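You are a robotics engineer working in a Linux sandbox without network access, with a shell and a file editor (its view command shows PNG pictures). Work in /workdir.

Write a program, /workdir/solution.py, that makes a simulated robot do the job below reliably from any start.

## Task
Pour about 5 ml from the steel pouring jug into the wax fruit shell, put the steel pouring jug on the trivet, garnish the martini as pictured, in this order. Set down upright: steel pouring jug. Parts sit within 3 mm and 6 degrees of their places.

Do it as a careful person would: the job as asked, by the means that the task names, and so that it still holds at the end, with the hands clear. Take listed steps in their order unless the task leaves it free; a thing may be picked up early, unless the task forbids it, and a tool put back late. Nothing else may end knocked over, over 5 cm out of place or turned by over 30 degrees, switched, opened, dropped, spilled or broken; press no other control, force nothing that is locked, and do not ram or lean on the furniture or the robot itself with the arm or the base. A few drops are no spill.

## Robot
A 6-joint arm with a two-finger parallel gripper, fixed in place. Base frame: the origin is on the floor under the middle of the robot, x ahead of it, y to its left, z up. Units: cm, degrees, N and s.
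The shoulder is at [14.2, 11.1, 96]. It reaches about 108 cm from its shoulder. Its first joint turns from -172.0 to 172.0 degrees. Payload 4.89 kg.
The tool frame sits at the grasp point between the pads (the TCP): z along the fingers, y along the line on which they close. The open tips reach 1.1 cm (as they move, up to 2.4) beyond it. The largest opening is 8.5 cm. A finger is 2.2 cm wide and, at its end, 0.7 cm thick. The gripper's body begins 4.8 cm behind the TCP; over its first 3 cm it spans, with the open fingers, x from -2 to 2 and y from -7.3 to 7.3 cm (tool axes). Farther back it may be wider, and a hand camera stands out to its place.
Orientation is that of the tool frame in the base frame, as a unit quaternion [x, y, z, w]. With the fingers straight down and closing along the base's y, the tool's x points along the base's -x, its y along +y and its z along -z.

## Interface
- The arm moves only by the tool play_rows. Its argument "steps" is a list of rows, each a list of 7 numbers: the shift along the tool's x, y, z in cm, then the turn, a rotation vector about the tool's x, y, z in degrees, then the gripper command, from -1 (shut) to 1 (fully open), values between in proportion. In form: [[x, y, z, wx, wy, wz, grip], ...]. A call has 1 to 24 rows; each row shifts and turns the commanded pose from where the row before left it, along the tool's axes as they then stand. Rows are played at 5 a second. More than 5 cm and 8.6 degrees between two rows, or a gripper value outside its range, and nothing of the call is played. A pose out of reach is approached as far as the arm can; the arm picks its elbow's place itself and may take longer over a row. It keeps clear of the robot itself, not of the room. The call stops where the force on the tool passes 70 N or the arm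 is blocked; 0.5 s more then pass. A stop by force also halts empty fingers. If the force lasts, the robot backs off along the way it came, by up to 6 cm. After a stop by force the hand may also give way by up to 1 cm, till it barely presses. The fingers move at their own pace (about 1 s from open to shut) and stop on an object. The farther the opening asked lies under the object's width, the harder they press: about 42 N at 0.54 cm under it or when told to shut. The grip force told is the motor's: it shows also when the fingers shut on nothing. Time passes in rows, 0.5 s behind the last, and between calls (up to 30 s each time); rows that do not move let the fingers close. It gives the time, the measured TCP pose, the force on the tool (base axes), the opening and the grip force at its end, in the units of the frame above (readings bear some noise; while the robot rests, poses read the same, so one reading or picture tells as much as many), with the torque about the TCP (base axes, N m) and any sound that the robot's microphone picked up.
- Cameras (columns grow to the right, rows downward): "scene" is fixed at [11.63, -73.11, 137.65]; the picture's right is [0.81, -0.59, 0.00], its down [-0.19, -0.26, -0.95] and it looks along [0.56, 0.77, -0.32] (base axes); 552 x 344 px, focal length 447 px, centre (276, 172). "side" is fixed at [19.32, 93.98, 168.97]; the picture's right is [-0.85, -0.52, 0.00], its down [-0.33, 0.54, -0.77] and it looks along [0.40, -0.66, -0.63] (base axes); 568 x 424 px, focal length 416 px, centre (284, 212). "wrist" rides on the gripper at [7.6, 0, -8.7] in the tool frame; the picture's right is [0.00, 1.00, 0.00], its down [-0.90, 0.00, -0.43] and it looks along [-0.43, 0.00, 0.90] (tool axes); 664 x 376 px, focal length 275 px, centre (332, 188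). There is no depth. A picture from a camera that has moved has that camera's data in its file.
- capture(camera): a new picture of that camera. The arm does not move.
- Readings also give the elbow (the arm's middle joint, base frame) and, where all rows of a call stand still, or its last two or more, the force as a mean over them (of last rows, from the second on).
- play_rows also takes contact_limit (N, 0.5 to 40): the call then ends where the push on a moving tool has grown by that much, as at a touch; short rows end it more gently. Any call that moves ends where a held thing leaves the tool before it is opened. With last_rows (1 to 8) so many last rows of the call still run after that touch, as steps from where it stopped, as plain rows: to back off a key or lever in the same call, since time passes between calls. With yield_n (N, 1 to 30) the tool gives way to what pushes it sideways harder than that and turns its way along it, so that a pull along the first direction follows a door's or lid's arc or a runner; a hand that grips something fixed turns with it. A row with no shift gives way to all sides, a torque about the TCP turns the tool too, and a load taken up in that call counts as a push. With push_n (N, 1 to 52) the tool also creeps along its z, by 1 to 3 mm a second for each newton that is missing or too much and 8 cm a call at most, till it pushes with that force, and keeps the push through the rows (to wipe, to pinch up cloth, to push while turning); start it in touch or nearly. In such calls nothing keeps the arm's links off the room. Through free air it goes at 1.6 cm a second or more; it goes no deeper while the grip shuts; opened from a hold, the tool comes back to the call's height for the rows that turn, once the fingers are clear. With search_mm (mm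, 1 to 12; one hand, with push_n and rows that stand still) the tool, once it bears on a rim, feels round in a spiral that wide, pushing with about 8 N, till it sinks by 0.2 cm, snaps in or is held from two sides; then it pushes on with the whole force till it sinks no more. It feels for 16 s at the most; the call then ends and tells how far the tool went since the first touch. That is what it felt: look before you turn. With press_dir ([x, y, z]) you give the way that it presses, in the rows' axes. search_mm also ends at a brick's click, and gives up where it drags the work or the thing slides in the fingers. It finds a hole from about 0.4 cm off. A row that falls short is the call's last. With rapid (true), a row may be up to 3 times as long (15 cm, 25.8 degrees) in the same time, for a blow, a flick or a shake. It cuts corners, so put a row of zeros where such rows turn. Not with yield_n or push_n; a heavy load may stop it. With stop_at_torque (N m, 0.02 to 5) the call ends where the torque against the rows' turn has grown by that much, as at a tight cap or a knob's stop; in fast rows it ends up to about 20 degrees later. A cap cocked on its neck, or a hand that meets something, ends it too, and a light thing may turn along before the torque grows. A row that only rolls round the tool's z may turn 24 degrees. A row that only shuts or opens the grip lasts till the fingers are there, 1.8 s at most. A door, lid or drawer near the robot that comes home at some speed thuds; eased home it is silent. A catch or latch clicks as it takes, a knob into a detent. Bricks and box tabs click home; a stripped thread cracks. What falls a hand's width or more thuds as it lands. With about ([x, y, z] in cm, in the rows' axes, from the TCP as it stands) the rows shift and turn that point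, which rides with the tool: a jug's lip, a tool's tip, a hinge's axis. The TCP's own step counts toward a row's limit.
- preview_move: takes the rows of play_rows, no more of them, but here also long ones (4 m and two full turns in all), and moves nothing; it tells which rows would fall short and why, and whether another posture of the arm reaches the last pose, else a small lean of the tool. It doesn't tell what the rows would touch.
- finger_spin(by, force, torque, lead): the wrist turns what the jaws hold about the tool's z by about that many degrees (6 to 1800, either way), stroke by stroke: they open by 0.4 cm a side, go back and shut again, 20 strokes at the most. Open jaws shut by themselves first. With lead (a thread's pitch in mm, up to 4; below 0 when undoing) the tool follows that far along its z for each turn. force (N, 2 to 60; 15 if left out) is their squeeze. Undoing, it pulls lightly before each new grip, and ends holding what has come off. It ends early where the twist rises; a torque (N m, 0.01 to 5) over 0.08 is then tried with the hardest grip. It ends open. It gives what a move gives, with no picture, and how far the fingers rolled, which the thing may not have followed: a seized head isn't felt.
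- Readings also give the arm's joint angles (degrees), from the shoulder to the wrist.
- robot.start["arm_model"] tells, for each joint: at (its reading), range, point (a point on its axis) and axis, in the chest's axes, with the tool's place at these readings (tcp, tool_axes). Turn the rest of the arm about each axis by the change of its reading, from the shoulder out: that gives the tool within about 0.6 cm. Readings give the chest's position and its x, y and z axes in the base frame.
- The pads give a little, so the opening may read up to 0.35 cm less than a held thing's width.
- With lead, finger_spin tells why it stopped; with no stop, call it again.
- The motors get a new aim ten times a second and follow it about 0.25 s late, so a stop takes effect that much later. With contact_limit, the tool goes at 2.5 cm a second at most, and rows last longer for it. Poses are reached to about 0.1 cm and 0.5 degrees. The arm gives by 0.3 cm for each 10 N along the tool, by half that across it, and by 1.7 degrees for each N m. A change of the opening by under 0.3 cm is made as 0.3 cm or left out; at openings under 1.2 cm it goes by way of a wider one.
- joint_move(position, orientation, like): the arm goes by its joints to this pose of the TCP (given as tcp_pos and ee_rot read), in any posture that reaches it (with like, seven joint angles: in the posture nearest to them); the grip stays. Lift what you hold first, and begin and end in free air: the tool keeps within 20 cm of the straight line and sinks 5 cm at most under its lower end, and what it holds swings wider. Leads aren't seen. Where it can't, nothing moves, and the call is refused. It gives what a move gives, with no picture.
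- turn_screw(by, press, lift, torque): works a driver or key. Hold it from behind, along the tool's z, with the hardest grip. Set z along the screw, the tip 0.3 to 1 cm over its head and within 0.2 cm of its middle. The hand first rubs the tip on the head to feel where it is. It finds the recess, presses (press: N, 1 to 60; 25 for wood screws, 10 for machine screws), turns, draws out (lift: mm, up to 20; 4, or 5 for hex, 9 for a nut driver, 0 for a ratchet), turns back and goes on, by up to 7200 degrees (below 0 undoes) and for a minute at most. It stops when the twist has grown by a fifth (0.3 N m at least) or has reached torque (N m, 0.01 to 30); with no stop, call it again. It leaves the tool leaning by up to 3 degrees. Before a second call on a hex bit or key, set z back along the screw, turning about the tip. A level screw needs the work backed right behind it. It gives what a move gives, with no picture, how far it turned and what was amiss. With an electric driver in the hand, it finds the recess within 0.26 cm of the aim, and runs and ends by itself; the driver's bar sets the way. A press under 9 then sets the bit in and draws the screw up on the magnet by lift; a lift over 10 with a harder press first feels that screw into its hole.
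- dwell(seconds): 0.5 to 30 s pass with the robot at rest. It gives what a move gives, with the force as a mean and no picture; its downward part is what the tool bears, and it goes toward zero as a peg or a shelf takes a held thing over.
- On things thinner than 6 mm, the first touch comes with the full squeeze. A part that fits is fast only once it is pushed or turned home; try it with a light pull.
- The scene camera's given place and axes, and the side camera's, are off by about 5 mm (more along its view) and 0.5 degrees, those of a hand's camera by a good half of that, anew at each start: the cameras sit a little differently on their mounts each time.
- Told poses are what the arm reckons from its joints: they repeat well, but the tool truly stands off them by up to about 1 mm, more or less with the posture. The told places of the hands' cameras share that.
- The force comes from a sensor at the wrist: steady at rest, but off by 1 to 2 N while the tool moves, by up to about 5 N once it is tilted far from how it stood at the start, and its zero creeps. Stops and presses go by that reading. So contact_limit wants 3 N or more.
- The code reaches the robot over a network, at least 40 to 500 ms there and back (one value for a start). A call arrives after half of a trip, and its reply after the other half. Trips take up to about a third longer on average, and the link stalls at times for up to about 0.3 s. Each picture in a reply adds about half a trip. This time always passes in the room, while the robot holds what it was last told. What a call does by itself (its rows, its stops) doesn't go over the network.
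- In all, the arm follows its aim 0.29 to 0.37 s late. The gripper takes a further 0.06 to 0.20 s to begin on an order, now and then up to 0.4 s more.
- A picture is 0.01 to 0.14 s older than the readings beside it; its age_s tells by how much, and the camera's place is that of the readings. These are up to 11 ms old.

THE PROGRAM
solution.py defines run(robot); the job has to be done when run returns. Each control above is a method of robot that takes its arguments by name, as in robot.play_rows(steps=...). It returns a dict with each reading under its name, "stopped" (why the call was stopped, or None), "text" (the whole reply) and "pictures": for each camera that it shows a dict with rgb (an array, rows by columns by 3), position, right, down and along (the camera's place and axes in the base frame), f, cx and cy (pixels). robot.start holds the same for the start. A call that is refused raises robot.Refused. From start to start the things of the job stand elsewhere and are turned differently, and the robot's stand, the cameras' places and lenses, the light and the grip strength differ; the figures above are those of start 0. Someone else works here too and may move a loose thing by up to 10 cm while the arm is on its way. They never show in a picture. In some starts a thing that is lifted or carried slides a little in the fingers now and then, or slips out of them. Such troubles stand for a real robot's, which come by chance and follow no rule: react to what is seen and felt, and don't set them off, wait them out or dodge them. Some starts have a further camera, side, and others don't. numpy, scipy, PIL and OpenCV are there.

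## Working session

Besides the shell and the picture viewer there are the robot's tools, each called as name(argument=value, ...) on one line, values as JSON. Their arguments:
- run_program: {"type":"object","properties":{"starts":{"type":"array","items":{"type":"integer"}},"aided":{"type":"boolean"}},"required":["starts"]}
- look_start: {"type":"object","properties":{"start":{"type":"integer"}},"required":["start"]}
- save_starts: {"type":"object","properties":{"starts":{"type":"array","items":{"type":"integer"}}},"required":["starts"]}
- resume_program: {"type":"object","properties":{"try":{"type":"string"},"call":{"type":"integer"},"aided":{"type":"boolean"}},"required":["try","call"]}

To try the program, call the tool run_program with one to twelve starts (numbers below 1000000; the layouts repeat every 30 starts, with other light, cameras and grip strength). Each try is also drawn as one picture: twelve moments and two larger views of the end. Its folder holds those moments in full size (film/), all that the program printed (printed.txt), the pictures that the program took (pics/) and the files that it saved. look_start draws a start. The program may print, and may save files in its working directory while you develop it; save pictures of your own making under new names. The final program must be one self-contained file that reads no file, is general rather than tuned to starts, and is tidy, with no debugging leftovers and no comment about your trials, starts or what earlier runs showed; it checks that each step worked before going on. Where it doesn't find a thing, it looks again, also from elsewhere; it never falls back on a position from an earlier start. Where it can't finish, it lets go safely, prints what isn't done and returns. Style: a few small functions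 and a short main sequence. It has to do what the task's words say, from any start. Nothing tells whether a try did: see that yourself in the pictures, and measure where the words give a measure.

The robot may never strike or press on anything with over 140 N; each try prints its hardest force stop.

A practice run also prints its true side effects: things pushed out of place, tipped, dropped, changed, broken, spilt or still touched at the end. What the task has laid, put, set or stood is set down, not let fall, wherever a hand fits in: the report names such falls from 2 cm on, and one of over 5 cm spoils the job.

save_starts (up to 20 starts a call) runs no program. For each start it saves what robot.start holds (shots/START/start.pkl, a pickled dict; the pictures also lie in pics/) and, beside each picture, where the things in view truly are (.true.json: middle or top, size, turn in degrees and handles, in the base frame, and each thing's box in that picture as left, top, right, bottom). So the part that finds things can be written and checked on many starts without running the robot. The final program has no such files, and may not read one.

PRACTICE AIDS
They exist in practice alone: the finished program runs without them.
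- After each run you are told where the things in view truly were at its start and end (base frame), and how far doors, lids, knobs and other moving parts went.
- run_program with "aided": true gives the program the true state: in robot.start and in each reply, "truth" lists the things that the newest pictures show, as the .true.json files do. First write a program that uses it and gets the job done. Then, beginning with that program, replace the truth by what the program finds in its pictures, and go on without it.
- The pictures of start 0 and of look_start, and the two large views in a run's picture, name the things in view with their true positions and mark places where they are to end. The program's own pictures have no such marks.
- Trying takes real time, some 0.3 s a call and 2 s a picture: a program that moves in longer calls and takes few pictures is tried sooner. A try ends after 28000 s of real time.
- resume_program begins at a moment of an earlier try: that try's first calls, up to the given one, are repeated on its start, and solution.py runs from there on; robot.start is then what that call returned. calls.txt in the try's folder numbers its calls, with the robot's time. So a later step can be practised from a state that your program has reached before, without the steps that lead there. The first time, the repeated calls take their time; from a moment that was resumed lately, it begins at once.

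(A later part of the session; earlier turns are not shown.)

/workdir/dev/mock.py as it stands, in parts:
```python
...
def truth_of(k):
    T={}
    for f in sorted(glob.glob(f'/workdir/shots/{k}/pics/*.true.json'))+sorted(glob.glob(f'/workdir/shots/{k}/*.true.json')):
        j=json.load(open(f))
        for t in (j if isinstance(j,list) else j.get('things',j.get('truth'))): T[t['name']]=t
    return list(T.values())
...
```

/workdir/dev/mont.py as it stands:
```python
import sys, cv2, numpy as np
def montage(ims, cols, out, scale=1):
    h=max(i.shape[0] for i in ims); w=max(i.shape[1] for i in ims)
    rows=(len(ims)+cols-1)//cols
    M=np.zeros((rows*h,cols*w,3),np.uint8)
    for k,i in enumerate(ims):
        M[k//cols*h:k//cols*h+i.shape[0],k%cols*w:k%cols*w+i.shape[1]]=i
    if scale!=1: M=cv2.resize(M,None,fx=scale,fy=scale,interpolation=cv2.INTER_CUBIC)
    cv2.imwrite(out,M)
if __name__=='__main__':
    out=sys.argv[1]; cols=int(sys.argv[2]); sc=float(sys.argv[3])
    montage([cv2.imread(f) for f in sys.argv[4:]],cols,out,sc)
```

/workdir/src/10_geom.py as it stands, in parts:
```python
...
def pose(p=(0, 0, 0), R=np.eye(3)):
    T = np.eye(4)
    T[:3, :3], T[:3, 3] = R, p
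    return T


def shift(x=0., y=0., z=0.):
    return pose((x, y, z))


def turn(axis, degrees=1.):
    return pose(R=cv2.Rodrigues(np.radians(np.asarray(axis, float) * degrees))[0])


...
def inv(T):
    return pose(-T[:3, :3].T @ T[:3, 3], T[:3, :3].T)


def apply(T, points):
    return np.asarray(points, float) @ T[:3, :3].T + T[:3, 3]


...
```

```bash
cd /workdir; cat src/40_hand.py dev/spy.py dev/e6.py dev/mock.py
```

```text
# ---------------------------------------------------------------- moving and looking

class Trouble(Exception):
    """A step did not work."""


class Arm:
    """The robot, with what it holds (held) and that thing's pose in the tool frame (hold)."""

    def __init__(self, robot):
        self.robot, self.asked, self.mount, self.held, self.hold = robot, FULL_OPEN, MOUNT, None, None
        self.note(robot.start)
        self.aim = self.tool
        self.picture_offset = pose((self.tool - told_tool(robot.start["pictures"]["wrist"]))[:3, 3])

    def note(self, reading):
        self.reading, self.opening = reading, float(np.clip(reading["opening"], 0, FULL_OPEN))
        self.tool = pose(reading["tcp_pos"], Rotation.from_quat(reading["ee_rot"]).as_matrix())

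    def play(self, path, **options):
        """Follow a list of poses. Tells whether the arm came through without a stop."""
        for part in (path[i:i + 24] for i in range(0, len(path), 24)):
            rows = [[*map(float, step_of(inv(a) @ b)), self.asked / FULL_OPEN * 2 - 1] for a, b in zip([self.aim] + part, part)]
            self.note(self.robot.play_rows(steps=rows, **options))
            lag = step_of(inv(part[-1]) @ self.tool)
            self.aim = self.tool if self.reading["stopped"] else part[-1] @ nudge(lag / 4 / max(1, np.linalg.norm(lag[:3])))
            if self.reading["stopped"]:
                return False
        return True

    def move(self, T, pace=1., **options):
        return self.play(line(self.aim, T, pace, eased=True), **options)

    def grip(self, opening):
        self.asked = float(np.clip(opening, 0, FULL_OPEN))
        self.play([self.aim])

    def look(self):
        picture = self.robot.capture(camera="wrist")["pictures"]["wrist"]
        return View(picture, self.picture_offset @ told_tool(picture), self.opening, self.mount)

    def load(self):
        return carried(self.hold, skin(self.held.solids)) if self.held else np.zeros((0, 4))

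    def travel(self, T, pace=1.):
        """Go to a pose by a way that is clear."""
        legs = route(self.aim, T, self.opening, self.load(), space(self.held), pace)
        if legs is None:
            raise Trouble("no clear way for the arm")
        if not all(self.play(part) for part in (legs if self.held else [sum(legs, [])])):
            raise Trouble(f"the arm was stopped: {self.reading['stopped']}")


def detours(A, B):
    """Lists of poses to pass between A and B, the plain ones first."""
    def away(T, back, height):
        T = T @ shift(z=-back)
        return shift(z=max(0, height - T[2, 3])) @ T
    yield []
    for height, back in itertools.product((0, 101, 106, 112, 118, 125), (0, 5, 11)):
        yield [away(A, back, height), away(B, back, height)]
    dice = np.random.default_rng(0)
    for _ in range(150):
        middle = pose(dice.uniform((36, -15, 112), (60, 55, 130))) @ turn(Z, dice.uniform(-140, 140)) @ FINGERS_DOWN
        a, b = (away(T, dice.uniform(0, 12), dice.uniform(95, 122)) for T in (A, B))
        yield [a, pose(middle[:3, 3], (a if dice.random() < .5 else b)[:3, :3]), b]


def route(A, B, opening, load, obstacles, pace):
    """Legs (lists of poses) of a clear way from A to B, or None."""
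    ends = [obstacles.room(T, opening, load) - .15 for T in (A, B)]

    def clear(T):
        need = min(1.2, *(end + np.linalg.norm((T - P)[:3, 3]) / 12 for end, P in zip(ends, (A, B))))
        return obstacles.room(T, opening, load) > max(need, -5)

    @functools.cache
    def leg(ends_as_bytes):
        a, b = np.frombuffer(ends_as_bytes).reshape(2, 4, 4)
        for extra_turn in (0, 360) if apart(a, b)[1] > 60 else (0,):
            if all(map(clear, line(a, b, .6, extra_turn)[::-1])):
                return line(a, b, pace, extra_turn, eased=len(load) > 0) if apart(a, b).max() > .01 else []

    for between in detours(A, B):
        if all(map(clear, between)):
            legs = list(itertools.takewhile(lambda found: found is not None,
                                            (leg(np.array(pair).tobytes()) for pair in itertools.pairwise([A, *between, B]))))
            if len(legs) == len(between) + 1:
                return legs


def viewpoints(arm, centre, distance, bearings=((-26, -7), (0, -21), (26, -7))):
    """Clear tool poses of one orientation that show a point at the given places in the picture (degrees right and down)."""
    obstacles, load, rays = space(arm.held), arm.load(), unit(np.c_[np.tan(np.radians(bearings)), np.ones(len(bearings))])
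    options = []
    for azimuth, lean, sway, farther in itertools.product(range(0, 360, 30), (0, -20, 20), (0, -20, 20), (0, 3, 7, 12, 20)):
        facing = pose(centre) @ turn(Z, azimuth) @ FINGERS_DOWN @ turn(Y, lean) @ turn(X, sway)
        options.append((apart(arm.aim, facing)[1] / 90 + (abs(lean) + abs(sway)) / 50 + farther / 3, facing, distance + farther))
    for _, facing, reach in sorted(options, key=lambda option: option[0]):
        poses = [facing @ pose(-apply(MOUNT, ray * reach)) for ray in rays]
        if all(obstacles.room(T, arm.opening, load) > 1.2 for T in poses):
            return poses
    raise Trouble("no place to look from")


def views_from(arm, poses):
    views = []
    for T in poses:
        arm.travel(T)
        views.append(arm.look())
    return views

import pickle,time,json
np.set_printoptions(precision=2,suppress=True,linewidth=200)
class Spy:
    def __init__(s,robot):
        s.t=0; s.r=robot; s.start=robot.start; s.Refused=robot.Refused; s.truth={}; s.last=robot.start; s.note(robot.start); s.n=0; s.tag=''; s.calls=0; s.t0=time.time()
    def note(s,rep):
        s.t=rep.get('time_s',getattr(s,'t',0)+.4)
        for t in rep.get('truth',[]): s.truth[t['name']]=t
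    def capture(s,camera):
        rep=s.r.capture(camera=camera); s.note(rep); s.n+=1; s.calls+=1
        arm=getattr(s,'arm',None)
        extra=dict(mount=arm.mount,offset=arm.picture_offset,held=arm.held and arm.held.name,hold=arm.hold,poses={t.name:t.pose for t in THINGS}) if arm else {}
        pickle.dump(dict(rep,t=s.t,tag=s.tag,last={k:v for k,v in s.last.items() if k not in('pictures','truth')},all=s.truth,**extra),open(f'v{s.n:03d}.pkl','wb'))
        return rep
    def __getattr__(s,name):
        def call(**kw):
            s.last=getattr(s.r,name)(**kw); s.note(s.last); s.calls+=1
            return s.last
        return call
def from_truth(spy):
    T=spy.truth
    for th in THINGS:
        t=T.get(th.name)
        if t and 'centre' in t and 'size' in t:
            th.pose=pose(t['centre'])@turn(Z,t['yaw'])@turn(Y,t['tilt'])@shift(z=-t['size'][2]/2)
            if th is jug: th.pose=th.pose@shift(2.15)
            if th is lime: th.pose=th.pose@turn(Z,90)
    c=T['trivet'].get('top') or T['trivet']['centre']
    trivet.pose=surroundings.pose=shift(c[0],c[1],90); leaflet.pose=shift(c[0]-8.5,c[1]+61,90)@turn(Y,24)
    if sign.pose is not None: garnish_board.pose=sign.pose@shift(-6.5,8.5,-.4)
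PADS = shift(z=.5)
def fit_hold(arm, view, looks, slack, reaches=(7, 5, 3, 2, 2)):
    T, support = refine(moved(inv(PADS) @ arm.hold, looks), view.tool @ PADS, [view], slack, reaches)
    arm.hold = inv(view.tool) @ T @ inv(PADS) @ arm.hold
    return support
CAVITY = np.array([[.6, .45], [.9, .7], [1.1, 1.], [1.25, 1.4], [1.35, 1.9], [1.38, 2.05]])
LEVELS = np.arange(.45, 2.05, .02)
RADII = np.interp(LEVELS, CAVITY[:, 1], CAVITY[:, 0])
VOLUMES = np.cumsum(np.pi * RADII ** 2 * .02)
def wall_colours(view):
    wall = np.array([ring(r, z) for r, z in zip(RADII, LEVELS)])
    eye = apply(inv(shell.pose), view.camera[:3, 3])
    mouth = wall + (eye - wall) * ((2.1 - wall[..., 2:]) / (eye[2] - wall[..., 2:]))
    uv = view.project(apply(shell.pose, wall))
    shown = (np.linalg.norm(mouth[..., :2], axis=-1) < 1.25) & (sample(view.free, uv) > .9)
    return np.where(shown, sample(view.shade("yellow", 1.2), uv), np.nan)
def wax_in_shell(view, empty):
    rise = wall_colours(view) - np.nanmedian(empty)
    votes = np.nansum(np.tanh((rise - .12) / .06), axis=1)
    gain = np.cumsum(votes)
    return VOLUMES[gain.argmax()] if gain.max() > 10 else 0.
TARGET={62.8:2.,62.1:3.5,66.4:4.5,51.6:4.5,58.2:9}
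def run(robot):
    spy=Spy(robot); arm=Arm(spy); spy.arm=arm
    if len(spy.truth)<11: spy.capture('scene')
    from_truth(spy); arm.mount=mount_by_pads(arm.look()); target=TARGET.get(spy.truth[jug.name]['centre'][0],4.)
    spy.tag='shell'; V=views_from(arm,viewpoints(arm,shell.centre(),15)); shell.pose,s=refine(shell.looks,shell.pose,V,shell.slack)
    free=space(jug); opts=[]
    def at(yaw,side,th,above=0):
        z=max(3.1,.8+15.5*np.cos(np.radians(th))-.45*np.sin(np.radians(th)))+above
        return pose(shell.pose[:3,3])@turn(Z,yaw)@shift(-.25+(above>0)*min(4,.7*(z-3.1)),0,z)@turn(Y,th)@turn(Z,side*18)@pose(-LIP)
    for (_,G,w),s in zip(jug.grips,(1,-1)):
        load=carried(inv(G),skin(jug.solids)); r=min(free.room(jug.pose@G@shift(z=-b),2.4) for b in (0,7))
        for y in range(0,360,15):
            if min(r,*(free.room(at(y,s,*a)@G,.6,load) for a in ((0,2.5),(35,2.5),(68,2.5),(76,),(86,))))>.3:
                opts.append((abs(wrap(y-bearing(shell.pose[:,3]-jug.pose[:,3]))),y,G,s))
    _,yaw,G,side=min(opts,key=lambda o:o[0]); print(yaw,side,target)
    arm.grip(2.4); arm.travel(jug.pose@G@shift(z=-7.5)); arm.move(jug.pose@G,.5)
    arm.grip(0); arm.held,arm.hold=jug,inv(arm.tool)@jug.pose
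    arm.move(shift(z=3)@arm.aim,.3); spy.tag='up'; fit_hold(arm,arm.look(),[jug.looks[0],('yellow',[ring(4.95,.9)])],[.15,.05,.1,1,1.5,2],(14,10,7,5,3,2,2))
    def P(*a): return at(yaw,side,*a)@inv(arm.hold)
    def gauge():
        for th in (25,45):
            arm.move(P(th,2.5),.5); arm.note(spy.dwell(seconds=3)); spy.tag='gauge'; arm.look()
    arm.travel(P(0,2.5),.7); gauge()
    arm.move(P(68,2.5),.5); spy.tag='above'; v=arm.look(); fit_hold(arm,v,jug.looks[:1],[.03,.02,.03,.3,.3,.3])
    def bare(v): return v.behind(v.tool@arm.hold,jug.looks[0][1])
    S,s=refine(shell.looks,shell.pose,[bare(v)],[.1,.1,.02,0,0,0]); print('shell',s,(S-shell.pose)[:3,3])
    th=73.; arm.move(P(th),.3); spy.tag='pour'; empty=wall_colours(bare(arm.look())); log=[]; last=0
    for k in range(130):
        v=bare(arm.look()); ml=wax_in_shell(v,empty); t=spy.t; log.append((t,ml))
        print('%.1f th %.1f tilt %.2f ml %.2f'%(t,th,tilt_of(arm.tool@arm.hold),ml),file=open('pour.txt','a'))
        if ml>=target or th>87 or (ml>6 and sum(m>6 for _,m in log)>8): break
        if ml==0: th+=.5 if th<76 else .3; arm.play([P(th)]); last=t
        elif t-last>2.5 and ml-np.interp(t-1.5,*np.array(log).T)<.5: th+=.2; arm.play([P(th)]); last=t
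        else: time.sleep(.25)
    arm.play([P(th-2),P(th-4)]); spy.tag='stop'
    for k in range(2): print('after %.2f'%wax_in_shell(bare(arm.look()),empty),th,end=' '); time.sleep(1)
    arm.move(P(68),.5); arm.look(); arm.move(P(0,2.5),.5); gauge(); arm.move(P(0,2.5),.5)
    spy.tag='back'; fit_hold(arm,arm.look(),[jug.looks[0],('yellow',[ring(4.95,.9)])],[.15,.05,.1,1,1.5,2])
    load=arm.load(); opts=[trivet.pose@shift(z=1.8)@turn(Z,y)@inv(arm.hold) for y in range(0,360,15)]
    T=min((T for T in opts if min(free.room(T,2.4),free.room(shift(z=3)@T,2.4,load),free.room(T@shift(z=-7),2.4))>1),key=lambda T:apart(T,arm.aim)[1])
    arm.travel(shift(z=3)@T,.7); arm.move(shift(z=-.5)@T,.2,contact_limit=5); print('down',round(arm.tool[2,3]-T[2,3],2))
    arm.grip(2.4); arm.held=None; jug.pose=arm.tool@arm.hold; arm.move(arm.aim@shift(z=-7))
    spy.tag='full'; views_from(arm,viewpoints(arm,shell.centre(),13,((-36,-7),(0,-26),(36,-7),(-20,-20),(20,-20))))
import pickle,json,glob,sys,os,numpy as np
from scipy.spatial.transform import Rotation as Rot
def truth_of(k):
    T={}
    for f in sorted(glob.glob(f'/workdir/shots/{k}/pics/*.true.json'))+sorted(glob.glob(f'/workdir/shots/{k}/*.true.json')):
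        j=json.load(open(f))
        for t in (j if isinstance(j,list) else j.get('things',j.get('truth'))): T[t['name']]=t
    return list(T.values())
class Mock:
    class Refused(Exception): pass
    def __init__(s,k,G):
        s.G=G; s.start=pickle.load(open(f'/workdir/shots/{k}/start.pkl','rb')); s.start['truth']=truth_of(k); s.t=0; s.o=8.5; s.pics=0
        s.T=G['pose'](s.start['tcp_pos'],Rot.from_quat(s.start['ee_rot']).as_matrix())
    def rep(s,stopped=None): return dict(time_s=s.t,tcp_pos=s.T[:3,3].copy(),ee_rot=Rot.from_matrix(s.T[:3,:3]).as_quat(),opening=s.o,gripper_force=30,force=[0,0,0],stopped=stopped,text='')
    def play_rows(s,steps,**k):
        assert 1<=len(steps)<=24
        for r in steps:
            assert np.linalg.norm(r[:3])<=5 and np.linalg.norm(r[3:6])<=8.6 and -1<=r[6]<=1,r
            s.T=s.T@s.G['nudge'](np.array(r[:6])); s.o=(r[6]+1)*4.25; s.t+=.2
            if s.G['joints'](s.T) is None: print('UNREACHABLE',s.T[:3,3])
        s.t+=.8; return s.rep()
    def dwell(s,seconds): s.t+=seconds; return s.rep()
    def capture(s,camera):
        C=s.T@s.G['MOUNT']; s.pics+=1
        p=dict(s.start['pictures']['wrist'],position=C[:3,3],right=C[:3,0],down=C[:3,1],along=C[:3,2])
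        return dict(pictures={camera:p},stopped=None)
if __name__=='__main__':
    import runpy,time
    os.makedirs('/tmp/mock',exist_ok=True); os.chdir('/tmp/mock'); time.sleep=lambda s:None
    for k in sys.argv[1:]:
        G=runpy.run_path('/workdir/solution.py'); m=Mock(int(k),G); G['run'](m); print('start',k,'t',round(m.t),'pics',m.pics)
```

```bash
cd /workdir; cat dev/util.py dev/s8.py dev/show.py; ls shots | head -40; ls shots/0 shots/0/pics; cat shots/0/pics/*scene.true.json | head -c 5000
```

```text
import sys,pickle,glob,time,json,os
sys.path.insert(0,'/workdir/dev')
from mont import montage
from scipy.spatial.distance import cdist
for _f in sorted(glob.glob('/workdir/src/[1-8]*.py')): exec(open(_f).read())
np.set_printoptions(precision=3,suppress=True,linewidth=200)
def loadv(d,tag=None):
    V=[]
    for f in sorted(glob.glob(f'/workdir/runs/{d}/v*.pkl')):
        r=pickle.load(open(f,'rb')); c=r['pictures']['wrist']
        if tag and r['tag']!=tag: continue
        R=np.array([c['right'],c['down'],c['along']]).T; u,_,vt=np.linalg.svd(R)
        V.append(dict(C=pose(c['position'],u@vt),rgb=c['rgb'],r=r,tag=r['tag'],truth=r.get('all')))
    return V
def prj(C,P):
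    q=apply(inv(C),P); return q[...,:2]/q[...,2:]*275+[331.5,187.5]
def ortho(v,T,xr,yr,k,D=np.eye(4)):
    x,y=np.meshgrid(np.arange(*xr,1/k),np.arange(yr[1],yr[0],-1/k))
    u=prj(v['C']@D,apply(T,np.dstack([x,y,0*x]))).astype(np.float32)
    return cv2.remap(v['rgb'][...,::-1].copy(),u[...,0],u[...,1],cv2.INTER_CUBIC)
def grid(im,xr,yr,k,s=1):
    im=im.copy()
    for x in np.arange(np.ceil(xr[0]),xr[1],s):
        for y in np.arange(np.ceil(yr[0]),yr[1],s):
            cv2.circle(im,(int(round((x-xr[0])*k)),int(round((yr[1]-y)*k))),2 if x%5==0 and y%5==0 else 1,(0,0,255) if x==0 or y==0 else (0,255,0),-1)
    return im
def views_of(d,tag=None,mount=None):
    out=[]
    for v in loadv(d,tag):
        r=v['r']; L=r.get('last') or dict(tcp_pos=(v['C']@inv(MOUNT))[:3,3],opening=8.5); w=View(r['pictures']['wrist'],pose(L['tcp_pos'],told_tool(r['pictures']['wrist'])[:3,:3]),L['opening'],MOUNT if mount is None else mount); w.rgb=v['rgb']; w.truth=v['truth'] or {t['name']:t for t in r.get('truth',[])}; w.tag=v['tag']; out.append(w)
    return out
def vortho(v,T,xr,yr,k):
    x,y=np.meshgrid(np.arange(*xr,1/k),np.arange(yr[1],yr[0],-1/k))
    u=v.project(apply(T,np.dstack([x,y,0*x]))).astype(np.float32)
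    return cv2.remap(v.rgb[...,::-1].copy(),u[...,0],u[...,1],cv2.INTER_CUBIC)
def overlay(v,T,looks,size=400,pad=1.25,dots=True):
    P=np.vstack([p for _,ps in looks for p in ps]); u=v.project(apply(T,P)); c=(u.max(0)+u.min(0))/2; k=size/max((u.max(0)-u.min(0)).max()*pad,40)
    M=np.array([[-k,0,size/2+k*c[0]],[0,-k,size/2+k*c[1]]])
    im=cv2.warpAffine(v.rgb[...,::-1].copy(),M,(size,size),flags=cv2.INTER_CUBIC)
    im=(255*(im/255)**.8).astype(np.uint8)
    if dots:
      for _,sh,p,n,uv in edges(v,T,looks):
        o,cl=edge_offsets(v,sh,n,uv,2)
        for a,b,g in zip(uv,o,cl):
            cv2.circle(im,tuple((16*(M[:,:2]@a+M[:,2])).round().astype(int)),20,(0,255,0) if g>.4 and abs(b)<1 else (0,0,255),-1,cv2.LINE_AA,4)
    return im
def report(looks,T,V):
    for sh,ps in looks:
        A=[];b=[];w=[]
        for v in V:
            for _,s,p,n,uv in edges(v,T,[(sh,ps)]):
                o,cl=edge_offsets(v,s,n,uv,2.5); J=np.einsum('nk,nkj->nj',n,motion(lambda D:v.project(apply(T@D,p)))[...,:3])
                z=apply(inv(v.camera),apply(T,p))[:,2]
                A.append(np.c_[J,275/z]);b.append(o);w.append(cl)
        if not A: continue
        A,b,w=map(np.concatenate,(A,b,w)); x=np.zeros(4)
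        for s in (2,1,.7,.5,.5):
            W=w/(1+((b-A@x)/s)**2)**2; x=np.linalg.solve(A.T*W@A+np.eye(4),A.T@(W*b))
        print('   ',sh,'at',ps[0].mean(0).round(2),'shift',x[:3],'grow %.3f'%x[3],'support %.2f'%np.mean(w*(abs(b-A@x)<1)),'rms %.2f'%np.sqrt(np.sum(W*(b-A@x)**2)/W.sum()))
def rounded(a,b,r,z,c=(0,0)):
    p=ring(r,z,n=24); return p+np.sign(p*[1,1,0]+[1e-6,1e-6,0])*[a-r,b-r,0]+[*c,0]
def fitmodel(make,par,sets,slack,reaches=(6,5,4,3,3,2,2,2),pr=.3,fixed=()):
    """make(**par)->looks; sets: list of [T,views]; optimises par and poses (pieces keep vertex identity)"""
    names=[k for k in par if k not in fixed]; par=dict(par); p0=dict(par); T0=[s[0] for s in sets]
    for reach in reaches:
        L=make(**par); Ld=[make(**{**par,k:par[k]+.01}) for k in names]
        A=[];b=[];w=[]; n=len(names)+6*len(sets)
        for si,(T,V) in enumerate(sets):
            for v in V:
                for li,(sh,ps) in enumerate(L):
                    p,nr,uv=outline(v,T,ps,2.5)
                    if len(p)<3: continue
                    allp=np.vstack(ps); D=cdist(p,allp); idx=np.argsort(D,1)[:,:2]; wd=1/(np.take_along_axis(D,idx,1)+1e-6); wd/=wd.sum(1,keepdims=True)
                    J=np.zeros((len(p),n))
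                    for j,l2 in enumerate(Ld):
                        dp=((np.vstack(l2[li][1])-allp)[idx]*wd[...,None]).sum(1)
                        J[:,j]=np.sum(nr*(v.project(apply(T,p+dp))-uv),1)*100
                    J[:,len(names)+6*si:len(names)+6*si+6]=np.einsum('nk,nkj->nj',nr,motion(lambda D:v.project(apply(T@D,p))))
                    o,cl=edge_offsets(v,sh,nr,uv,reach); A.append(J);b.append(o);w.append(cl)
        A,b,w=map(np.concatenate,(A,b,w)); sl=[slack]*len(sets) if np.ndim(slack)==1 else slack
        prior=1/np.maximum(np.r_[[pr]*len(names),np.ravel(sl)],1e-4)**2
        sofar=np.r_[[par[k]-p0[k] for k in names],np.ravel([step_of(inv(a)@s[0]) for a,s in zip(T0,sets)])]; x=np.zeros(n)
        for s in reach*np.array([.8,.6,.4,.3,.3]):
            W=w/(1+((b-A@x)/s)**2)**2; x=np.linalg.solve(A.T*W@A+np.diag(prior),A.T@(W*b)-prior*sofar)
        for j,k in enumerate(names): par[k]+=x[j]
        for si,s in enumerate(sets): s[0]=s[0]@nudge(x[len(names)+6*si:][:6])
    print({k:round(float(v),3) for k,v in par.items()},'support %.2f'%np.mean(w*(abs(b-A@x)<1)))
    for a,s in zip(T0,sets): print('   ',step_of(inv(a)@s[0]))
    return par
def BOARD_(bx=-6,by=1,br=3.9,sx=6,sy=3,sr=1.93,hx=.9,hy=-4.1,hr=.25,lx=7.6,ly=-4.2,ll=2.63,lw=.21):
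    return [('±brown',[rounded(12,7,1.5,1.8)]),('dark',[ring(br,1.8,(bx,by))]),('dark',[ring(sr,1.8,(sx,sy))]),('dark',[ring(hr,1.8,(hx,hy))]),('dark',[block((lx-ll,lx+ll),(ly-lw,ly+lw),[1.8])])]


def load(d,i):
    r=pickle.load(open(f'/workdir/runs/{d}/v{i:03d}.pkl','rb')); p=r['pictures']['wrist']
    v=View(p,r['offset']@told_tool(p),r['last'].get('opening',8.5),r['mount']); v.rgb=p['rgb']; v.r=r; v.tag=r['tag']; v.i=i; v.truth=r['all']; return v
def loadall(d,pre=''):
    out=[]
    for f in sorted(glob.glob(f'/workdir/runs/{d}/v*.pkl')):
        r=pickle.load(open(f,'rb'))
        if 'wrist' in r['pictures'] and r['tag'].startswith(pre): out.append(load(d,int(f[-7:-4])))
    return out
exec(open('dev/util.py').read())
R=5.05; B=.2
def gauge(v,show=None):
    J0=v.tool@v.r['hold']; P=v.tool@shift(z=.5); sh=v.shade('light',.8)
    def parts(x):
        J=P@nudge(x[:6])@inv(P)@J0; up=J[2,:3]; g=-unit(up[:2]); t=np.hypot(*up[:2])/up[2]; c=x[6]; s=np.array([-g[1],g[0]])
        w=np.sqrt(R*R-c*c); chord=np.c_[c*g+np.linspace(-w*.8,w*.8,60)[:,None]*s,np.full(60,B)]
        a=np.linspace(-.75,.75,60)*np.arccos(c/R); front=np.c_[R*(np.cos(a)[:,None]*g+np.sin(a)[:,None]*s),B+(R*np.cos(a)-c)*t]
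        a=np.linspace(np.arccos(c/R)+.1,2*np.pi-np.arccos(c/R)-.1,120); disc=np.c_[x[7]*(np.cos(a)[:,None]*g+np.sin(a)[:,None]*s),np.full(120,B)]
        u=np.linspace(c,R,400); V=np.trapezoid(2*np.sqrt(np.maximum(R*R-u*u,0))*(u-c)*t,u)
        return J,[v.project(apply(J,p)) for p in (chord,front,disc)],V
    t=tilt_of(J0); x=np.r_[np.zeros(6),-1.6 if t<35 else .6,4.95]
    J,s=refine(moved(inv(P)@J0,jug.looks[:1]),P,[v],[.03,.02,.03,1,1,1]); x[:6]=step_of(inv(P)@J); x0=x.copy()
    for reach in (8,6,4,3,2,2,2):
        J,U,V=parts(x); rows=[];off=[];cl=[]
        for k,u in enumerate(U):
            n=unit(np.gradient(u,axis=0)[:,::-1]*[1,-1]); c=v.project(apply(J,[0,0,B]))
            ref=U[1].mean(0)-U[0].mean(0) if k<2 else u-c
            n*=np.sign(np.sum(n*ref,-1))[:,None]
            o,w=edge_offsets(v,'light' if k!=1 else 'yellow',n,u,reach)
            rows.append(np.array([np.sum(n*(parts(x+d)[1][k]-u),1)*100 for d in np.eye(8)*.01]).T); off.append(o); cl.append(w)
        A,b,w=map(np.concatenate,(rows,off,cl)); pr=1/np.array([.01,.01,.01,.15,.15,.15,3,.01])**2*.05; d=np.zeros(8)
        for s in (1,.6,.4): W=w/(1+((b-A@d)/(s*reach))**2)**2; d=np.linalg.solve(A.T*W@A+np.diag(pr),A.T@(W*b)-pr*(x-x0))
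        x+=d
    J,U,V=parts(x)
    if show is not None:
        c=np.vstack(U).mean(0); k=2.6; im=cv2.warpAffine(v.rgb[...,::-1].copy(),np.array([[k,0,170-k*c[0]],[0,k,170-k*c[1]]]),(340,340),flags=cv2.INTER_CUBIC); im=(255*(im/255)**.7).astype(np.uint8)
        for p in np.vstack(U)[::4]: cv2.circle(im,tuple((16*(170+k*(p-c))).astype(int)),12,(0,255,0),-1,cv2.LINE_AA,4)
        show.append(im)
    return V,tilt_of(J)
if __name__=='__main__':
  ims=[]
  for d in sys.argv[1:]:
    r=np.array([gauge(v,ims) for v in loadall(d,'gauge')]); n=len(r)//2; print(d,r[:,0].round(1),r[:,1].round(1),'lost',(r[:n,0]-r[n:,0]).round(1))
  montage(ims[:16],4,'dev/m.png',1)
exec(open('dev/util.py').read())
d=sys.argv[1]; ids=[int(a) for a in sys.argv[2].split(',')]; cols=int(sys.argv[3]); sc=float(sys.argv[4])
ims=[]
for i in ids:
    r=pickle.load(open(f'runs/{d}/v{i:03d}.pkl','rb')); im=list(r['pictures'].values())[0]['rgb'][...,::-1].copy(); cv2.putText(im,f"{i} {r['tag']}",(5,18),0,.6,(0,0,255),2); ims.append(im)
montage(ims,cols,'dev/m.png',sc)
0
1
10
11
12
13
14
15
16
17
18
19
2
20
21
22
23
24
25
26
27
28
29
3
4
5
6
7
8
9
shots/0:
pics
start.pkl

shots/0/pics:
000_scene.json
000_scene.png
000_scene.true.json
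000_side.json
000_side.png
000_side.true.json
000_wrist.json
000_wrist.png
000_wrist.true.json
{"time_s": 0.0, "things": [{"name": "steel pouring jug", "centre": [66.4, -9.8, 97.8], "size": [14.8, 10.4, 15.5], "yaw": -167.0, "tilt": 0, "foot_top_z": [90.0, 105.5], "handles": [[73.5, -8.2, 100.0]], "box": [279, 184, 337, 276]}, {"name": "wax fruit shell", "centre": [63.3, 5.3, 91.1], "size": [4.3, 4.3, 2.1], "yaw": -75.0, "tilt": 0, "foot_top_z": [90.0, 92.1], "box": [249, 224, 267, 239]}, {"name": "trivet", "top": [86.5, -29.5, 91.8], "size": [12.2, 12.2], "yaw": -90.0}, {"name": "serving board", "centre": [63.7, 20.5, 90.9], "size": [24.0, 14.0, 1.8], "yaw": -157.0, "tilt": 0, "foot_top_z": [90.0, 91.8], "box": [176, 190, 272, 238]}, {"name": "martini candle", "centre": [70.6, 62.6, 99.9], "size": [9.7, 9.6, 17.1], "yaw": 78.0, "tilt": 0, "foot_top_z": [91.4, 108.5], "box": [162, 113, 192, 168]}, {"name": "shot glass candle", "centre": [68.3, 43.2, 95.6], "size": [4.3, 4.3, 8.4], "yaw": -48.0, "tilt": 0, "foot_top_z": [91.4, 99.8], "box": [193, 155, 207, 184]}, {"name": "wax cream swirl", "centre": [60.7, 47.3, 92.4], "size": [3.2, 3.2, 2.0], "yaw": -26.0, "tilt": 0, "foot_top_z": [91.4, 93.4], "box": [166, 177, 178, 185]}, {"name": "name sign", "centre": [57.0, 47.1, 92.4], "size": [5.0, 0.3, 4.0], "yaw": -93.0, "tilt": 0, "foot_top_z": [90.4, 94.4], "box": [156, 175, 164, 189]}, {"name": "wax jasmine blossom", "centre": [51.4, 60.9, 91.0], "size": [3.6, 3.6, 4.0], "yaw": -121.0, "tilt": 65, "foot_top_z": [88.1, 93.8], "box": [118, 173, 131, 184]}, {"name": "wax lime slice", "centre": [59.2, 62.5, 92.4], "size": [0.6, 3.4, 3.4], "yaw": -93.0, "tilt": 0, "foot_top_z": [90.7, 94.1], "box": [143, 163, 153, 173]}, {"name": "striped wax straw", "centre": [73.9, 44.3, 94.2],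 "size": [0.6, 0.6, 8.0], "yaw": -93.0, "tilt": 0, "foot_top_z": [90.2, 98.2], "box": [214, 156, 217, 178]}]}
```

View /workdir/start0/pics/000_scene.png

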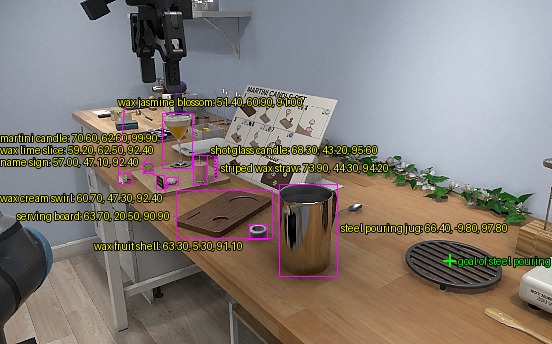

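View /workdir/start0/pics/000_side.png

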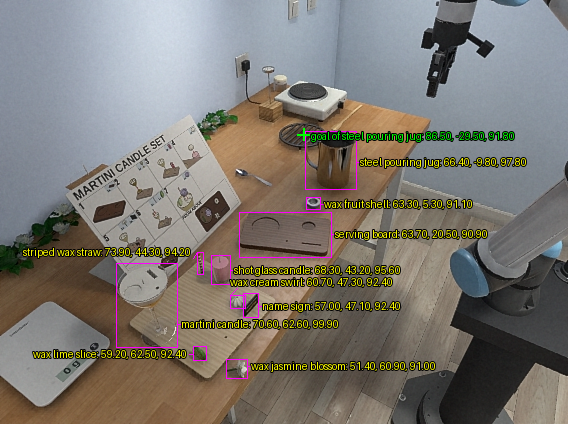

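View /workdir/start0/pics/000_wrist.png

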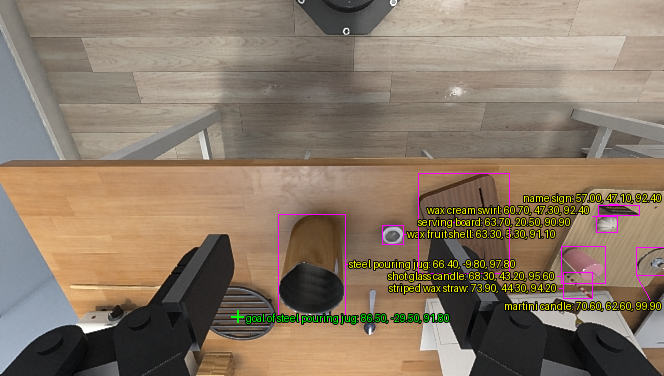

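```bash
cd /workdir; cat dev/s10.py; python - <<'E'
import sys; sys.path.insert(0,'dev')
exec(open('dev/util.py').read())
from mock import truth_of
for k in range(30):
    T={t['name']:t for t in truth_of(k)}
    s=T.get('name sign')
    if not s: print(k,'no sign',len(T)); continue
    G=pose(s['centre'])@turn(Z,s['yaw'])@shift(-6.5,8.5,-1)
    out=[]
    for n in ['wax lime slice','striped wax straw','wax jasmine blossom','wax cream swirl','shot glass candle','martini candle']:
        t=T.get(n)
        out.append('      -      ' if not t else '%5.1f%5.1f%5.1f t%-2d'%(*apply(inv(G),t['centre']),t['tilt']))
    print('%2d'%k,'G %4.0f%4.0f%5.0f'%(G[0,3],G[1,3],s['yaw']),'|'.join(out))
E
```

```text
exec(open('dev/util.py').read())
ims=[]; sets=[]
for d,tag in [(f'014_start{s}','shell') for s in (28,14,0,5,19)]+[('011_start28','full'),('011_start14','full')]:
    V=loadall(d,tag); t=V[0].truth[shell.name]; T=shift(*t['centre'][:2],90)@turn(Z,t['yaw'])
    T,s=refine(shell.looks,T,V,shell.slack); sets.append([T,V]); print(d,(T[:3,3]-t['centre']).round(2),s)
N=16; A=np.arange(N)*2*np.pi/N
def loop(r,z): 
    a=np.linspace(0,2*np.pi,48,endpoint=False); return np.c_[np.interp(a,A,r,period=2*np.pi)*np.cos(a),np.interp(a,A,r,period=2*np.pi)*np.sin(a),np.full(48,z)]
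def make(**p):
    o=np.array([p[f'o{i}'] for i in range(N)]); m=np.array([p[f'm{i}'] for i in range(N)])
    return [('pale',[np.vstack([loop(o*p['s0'],.2),loop(o*p['s1'],.8),loop(o,1.5),loop(o*p['s2'],p['zt'])])]),('dark',[loop(m,p['zm'])])]
par=dict(s0=.68,s1=.9,s2=.98,zt=2.0,zm=2.05,**{f'o{i}':2.1 for i in range(N)},**{f'm{i}':1.41 for i in range(N)})
par=fitmodel(make,par,sets,[.05,.05,.05,0,0,1],reaches=(5,4,3,3,2,2,2),pr=.12)
pickle.dump(par,open('dev/shell.pkl','wb'))
for T,V in sets[:4]:
    ims+=[overlay(v,T,make(**par),350,1.15) for v in V]+[grid(vortho(V[1],T@shift(z=2.05),(-2.5,2.5),(-2.5,2.5),70),(-2.5,2.5),(-2.5,2.5),70,.5)]
montage(ims,4,'dev/m.png',1)
 0 G   66  53  -93  -9.0 -7.1  1.0 t0 |  8.4  8.5  2.8 t0 | -7.0-14.8 -0.4 t65|  6.1 -4.8  1.0 t0 |  9.8  3.0  4.2 t0 | -9.7  4.3  8.5 t0 
 1 G   56  62  -96  -9.0 -7.0  1.0 t0 |  8.4  8.6  2.8 t0 | -2.4 -8.5  0.9 t0 |  2.8 -2.6  1.0 t0 | 11.4 -3.1  4.2 t0 | -8.8  6.1  8.5 t0 
 2 G   66  47  -93  -9.0 -6.9  1.0 t0 |  8.6  8.4  2.8 t0 | -2.5 -8.5  0.9 t0 |  5.3  7.9  1.0 t0 | -3.1 -2.9  4.2 t0 | -3.3  6.4  8.5 t0 
 3 G   66  59  -90  -9.0 -7.0  1.0 t0 |  8.5  8.4  2.8 t0 |  3.0-12.2  0.1 t43| -2.0  7.4  1.0 t0 | 10.3  2.6  4.2 t0 |-11.1  2.9  8.5 t0 
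 4 G   46  49  -92  -9.0 -6.9  1.0 t0 |  8.5  8.6  2.8 t0 |-12.6 -6.3  0.1 t43| 10.6  2.1  1.0 t0 | 18.8 -4.3  0.6 t86|-23.8  6.4  2.8 t86
 5 G   51  64  -90  -9.0 -7.0  1.0 t0 |  8.5  8.5  2.8 t0 | -4.9-12.3  0.6 t0 | -1.9 -2.5  1.0 t0 | 11.5 -3.1  4.2 t0 |-11.2 11.2  8.5 t0 
 6 G   61  50  -90  -9.0 -7.0  1.0 t0 |  8.5  8.5  2.8 t0 | -2.5 -8.5  0.9 t0 |-10.6-13.6  0.3 t30| 10.3 -3.6  4.2 t0 |-10.3  6.7  8.5 t0 
 7 G   66  54  -90  -9.0 -7.0  1.0 t0 |  8.5  8.5  2.8 t0 |  3.5-14.1 -0.4 t65|-10.3-13.5  0.3 t31|  1.1  7.5  4.2 t0 |-22.3  6.6  2.8 t86
 8 G   46  66  -92  -9.0 -6.9  1.0 t0 |  8.7  8.5  2.8 t0 | -2.4 -8.4  0.9 t0 | -7.0 -0.9  1.0 t0 | 18.1  9.2  0.7 t86|-10.9  9.5  8.5 t0 
 9 G   56  45  -93  -9.0 -7.0  1.0 t0 |  8.4  8.5  2.8 t0 | -6.0-12.2  0.1 t43|  2.3 -3.7  1.0 t0 |  3.4  7.6  4.2 t0 |-22.3  5.4  2.8 t86
10 G   49  58  -86  -9.0 -7.0  1.0 t0 |  8.5  8.5  2.8 t0 | 14.9 10.8 -0.4 t65|  3.9  8.6  1.0 t0 |  3.6 -2.8  4.2 t0 | -8.9  4.4  8.5 t0 
11 G   60  55  -92  -9.0 -6.9  1.0 t0 |  8.6  8.5  2.8 t0 | -2.5 -8.4  0.9 t0 | 13.1 -5.6  0.4 t39|  5.4  3.4  4.2 t0 | -8.6  2.4  8.5 t0 
12 G   56  64  -90  -9.0 -7.0  1.0 t0 |  8.5  8.5  2.8 t0 |  0.1-12.2  0.1 t43| 13.3 -7.6  0.3 t34|  4.1  9.4  4.2 t0 | -7.9  4.9  8.5 t0 
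13 G   56  64  -90  -9.0 -7.0  1.0 t0 |  8.5  8.5  2.8 t0 | -2.5 -8.5  0.9 t0 |-13.3 -2.8  0.3 t35|  8.5 -0.0  4.2 t0 | -2.8  5.9  8.5 t0 
14 G   61  49  -90  -9.0 -7.1  1.0 t0 |  8.3  8.5  2.8 t0 |-14.0  1.0 -0.4 t65|  1.1 -1.8  1.0 t0 |  7.8  3.3  4.2 t0 |-11.2 10.4  8.5 t0 
15 G   51  49  -90  -9.0 -6.9  1.0 t0 |  8.6  8.5  2.8 t0 |  7.3-13.8 -0.4 t65| 13.2  8.5  0.4 t39|  7.7  2.1  4.2 t0 | -4.0  6.3  8.5 t0 
16 G   58  49  -91  -9.0 -7.0  1.0 t0 |  8.5  8.4  2.8 t0 | 12.2 -5.7  0.1 t43| -0.2-10.1  1.0 t0 |  5.3 -1.7  4.2 t0 |-10.7  4.3  8.5 t0 
17 G   51  58  -93  -9.0 -7.0  1.0 t0 |  8.5  8.5  2.8 t0 | -2.5 -8.5  0.9 t0 | 10.2-13.0  0.4 t41|  8.1 -1.7  4.2 t0 |-22.2 -6.2  2.8 t86
18 G   61  59  -90  -9.0 -7.0  1.0 t0 |  8.5  8.5  2.8 t0 | -6.7-12.2  0.1 t43|  4.4  6.8  1.0 t0 |  4.4 -3.7  4.2 t0 |-10.7  3.1  8.5 t0 
19 G   54  54  -93  -9.0 -7.0  1.0 t0 |  8.4  8.5  2.8 t0 | -2.5 -8.6  0.9 t0 | -5.3 -3.8  1.0 t0 | 10.1  0.6  4.2 t0 | -1.2  6.8  8.5 t0 
20 G   60  50  -82  -9.0 -6.9  1.0 t0 |      -      | -2.6 -8.4  0.9 t0 |  3.0  0.2  1.0 t0 |  4.0  6.8  4.2 t0 |-22.3 -3.1  2.8 t86
21 G   66  49  -90  -9.0 -7.0  1.0 t0 |  8.5  8.5  2.8 t0 | 12.3 -2.8  0.6 t0 |  2.9  3.9  1.0 t0 |  4.4 10.4  4.2 t0 | -5.5  5.5  8.5 t0 
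22 G   61  56  -92  -9.0 -7.0  1.0 t0 |  8.5  8.5  2.8 t0 | -2.5-15.2 -0.4 t65| -3.1 -7.2  1.0 t0 |  5.3 -1.5  4.2 t0 | -7.6  2.3  8.5 t0 
23 G   51  60  -90  -9.0 -7.1  1.0 t0 |  8.4  8.5  2.8 t0 |  1.0-14.2 -0.4 t65| -5.1-13.1  0.4 t43|  9.1 -3.0  4.2 t0 |-10.4  3.0  8.5 t0 
24 G   51  44  -90  -9.0 -7.0  1.0 t0 |  8.5  8.5  2.8 t0 |  2.9-13.9 -0.4 t65|-13.4 -6.5  0.3 t32|  8.6 -4.2  4.2 t0 | -0.9  4.4  8.5 t0 
25 G   56  59  -90  -9.0 -7.0  1.0 t0 |  8.5  8.5  2.8 t0 | -7.3-12.1  0.1 t43|  4.8  8.3  1.0 t0 | 16.5  9.3  0.7 t86|-10.3  3.4  8.5 t0 
26 G   56  54  -90  -9.0 -7.0  1.0 t0 |  8.5  8.5  2.8 t0 | -9.8-14.3 -0.4 t65| 13.4 -5.5  0.3 t33| 18.3  9.2  0.6 t86| -9.6  4.5  8.5 t0 
27 G   61  54  -90  -9.0 -7.0  1.0 t0 |  8.5  8.5  2.8 t0 |  6.8-14.1 -0.4 t65|  1.5  5.1  1.0 t0 | -3.3 -8.7  4.2 t0 |-23.0  6.1  2.8 t86
28 G   60  49  -86  -9.0 -7.0  1.0 t0 |  8.5  8.5  2.8 t0 |-13.2-11.6 -0.4 t65| 10.4-11.9  1.0 t0 |  9.2  2.9  4.2 t0 | -2.4  4.2  8.5 t0 
29 G   56  64  -90  -9.0 -7.0  1.0 t0 |  8.5  8.5  2.8 t0 | -6.7-14.0 -0.4 t65|  2.9-13.7  0.2 t28|  5.5 -0.9  4.2 t0 | -4.9  3.5  8.5 t0 
```

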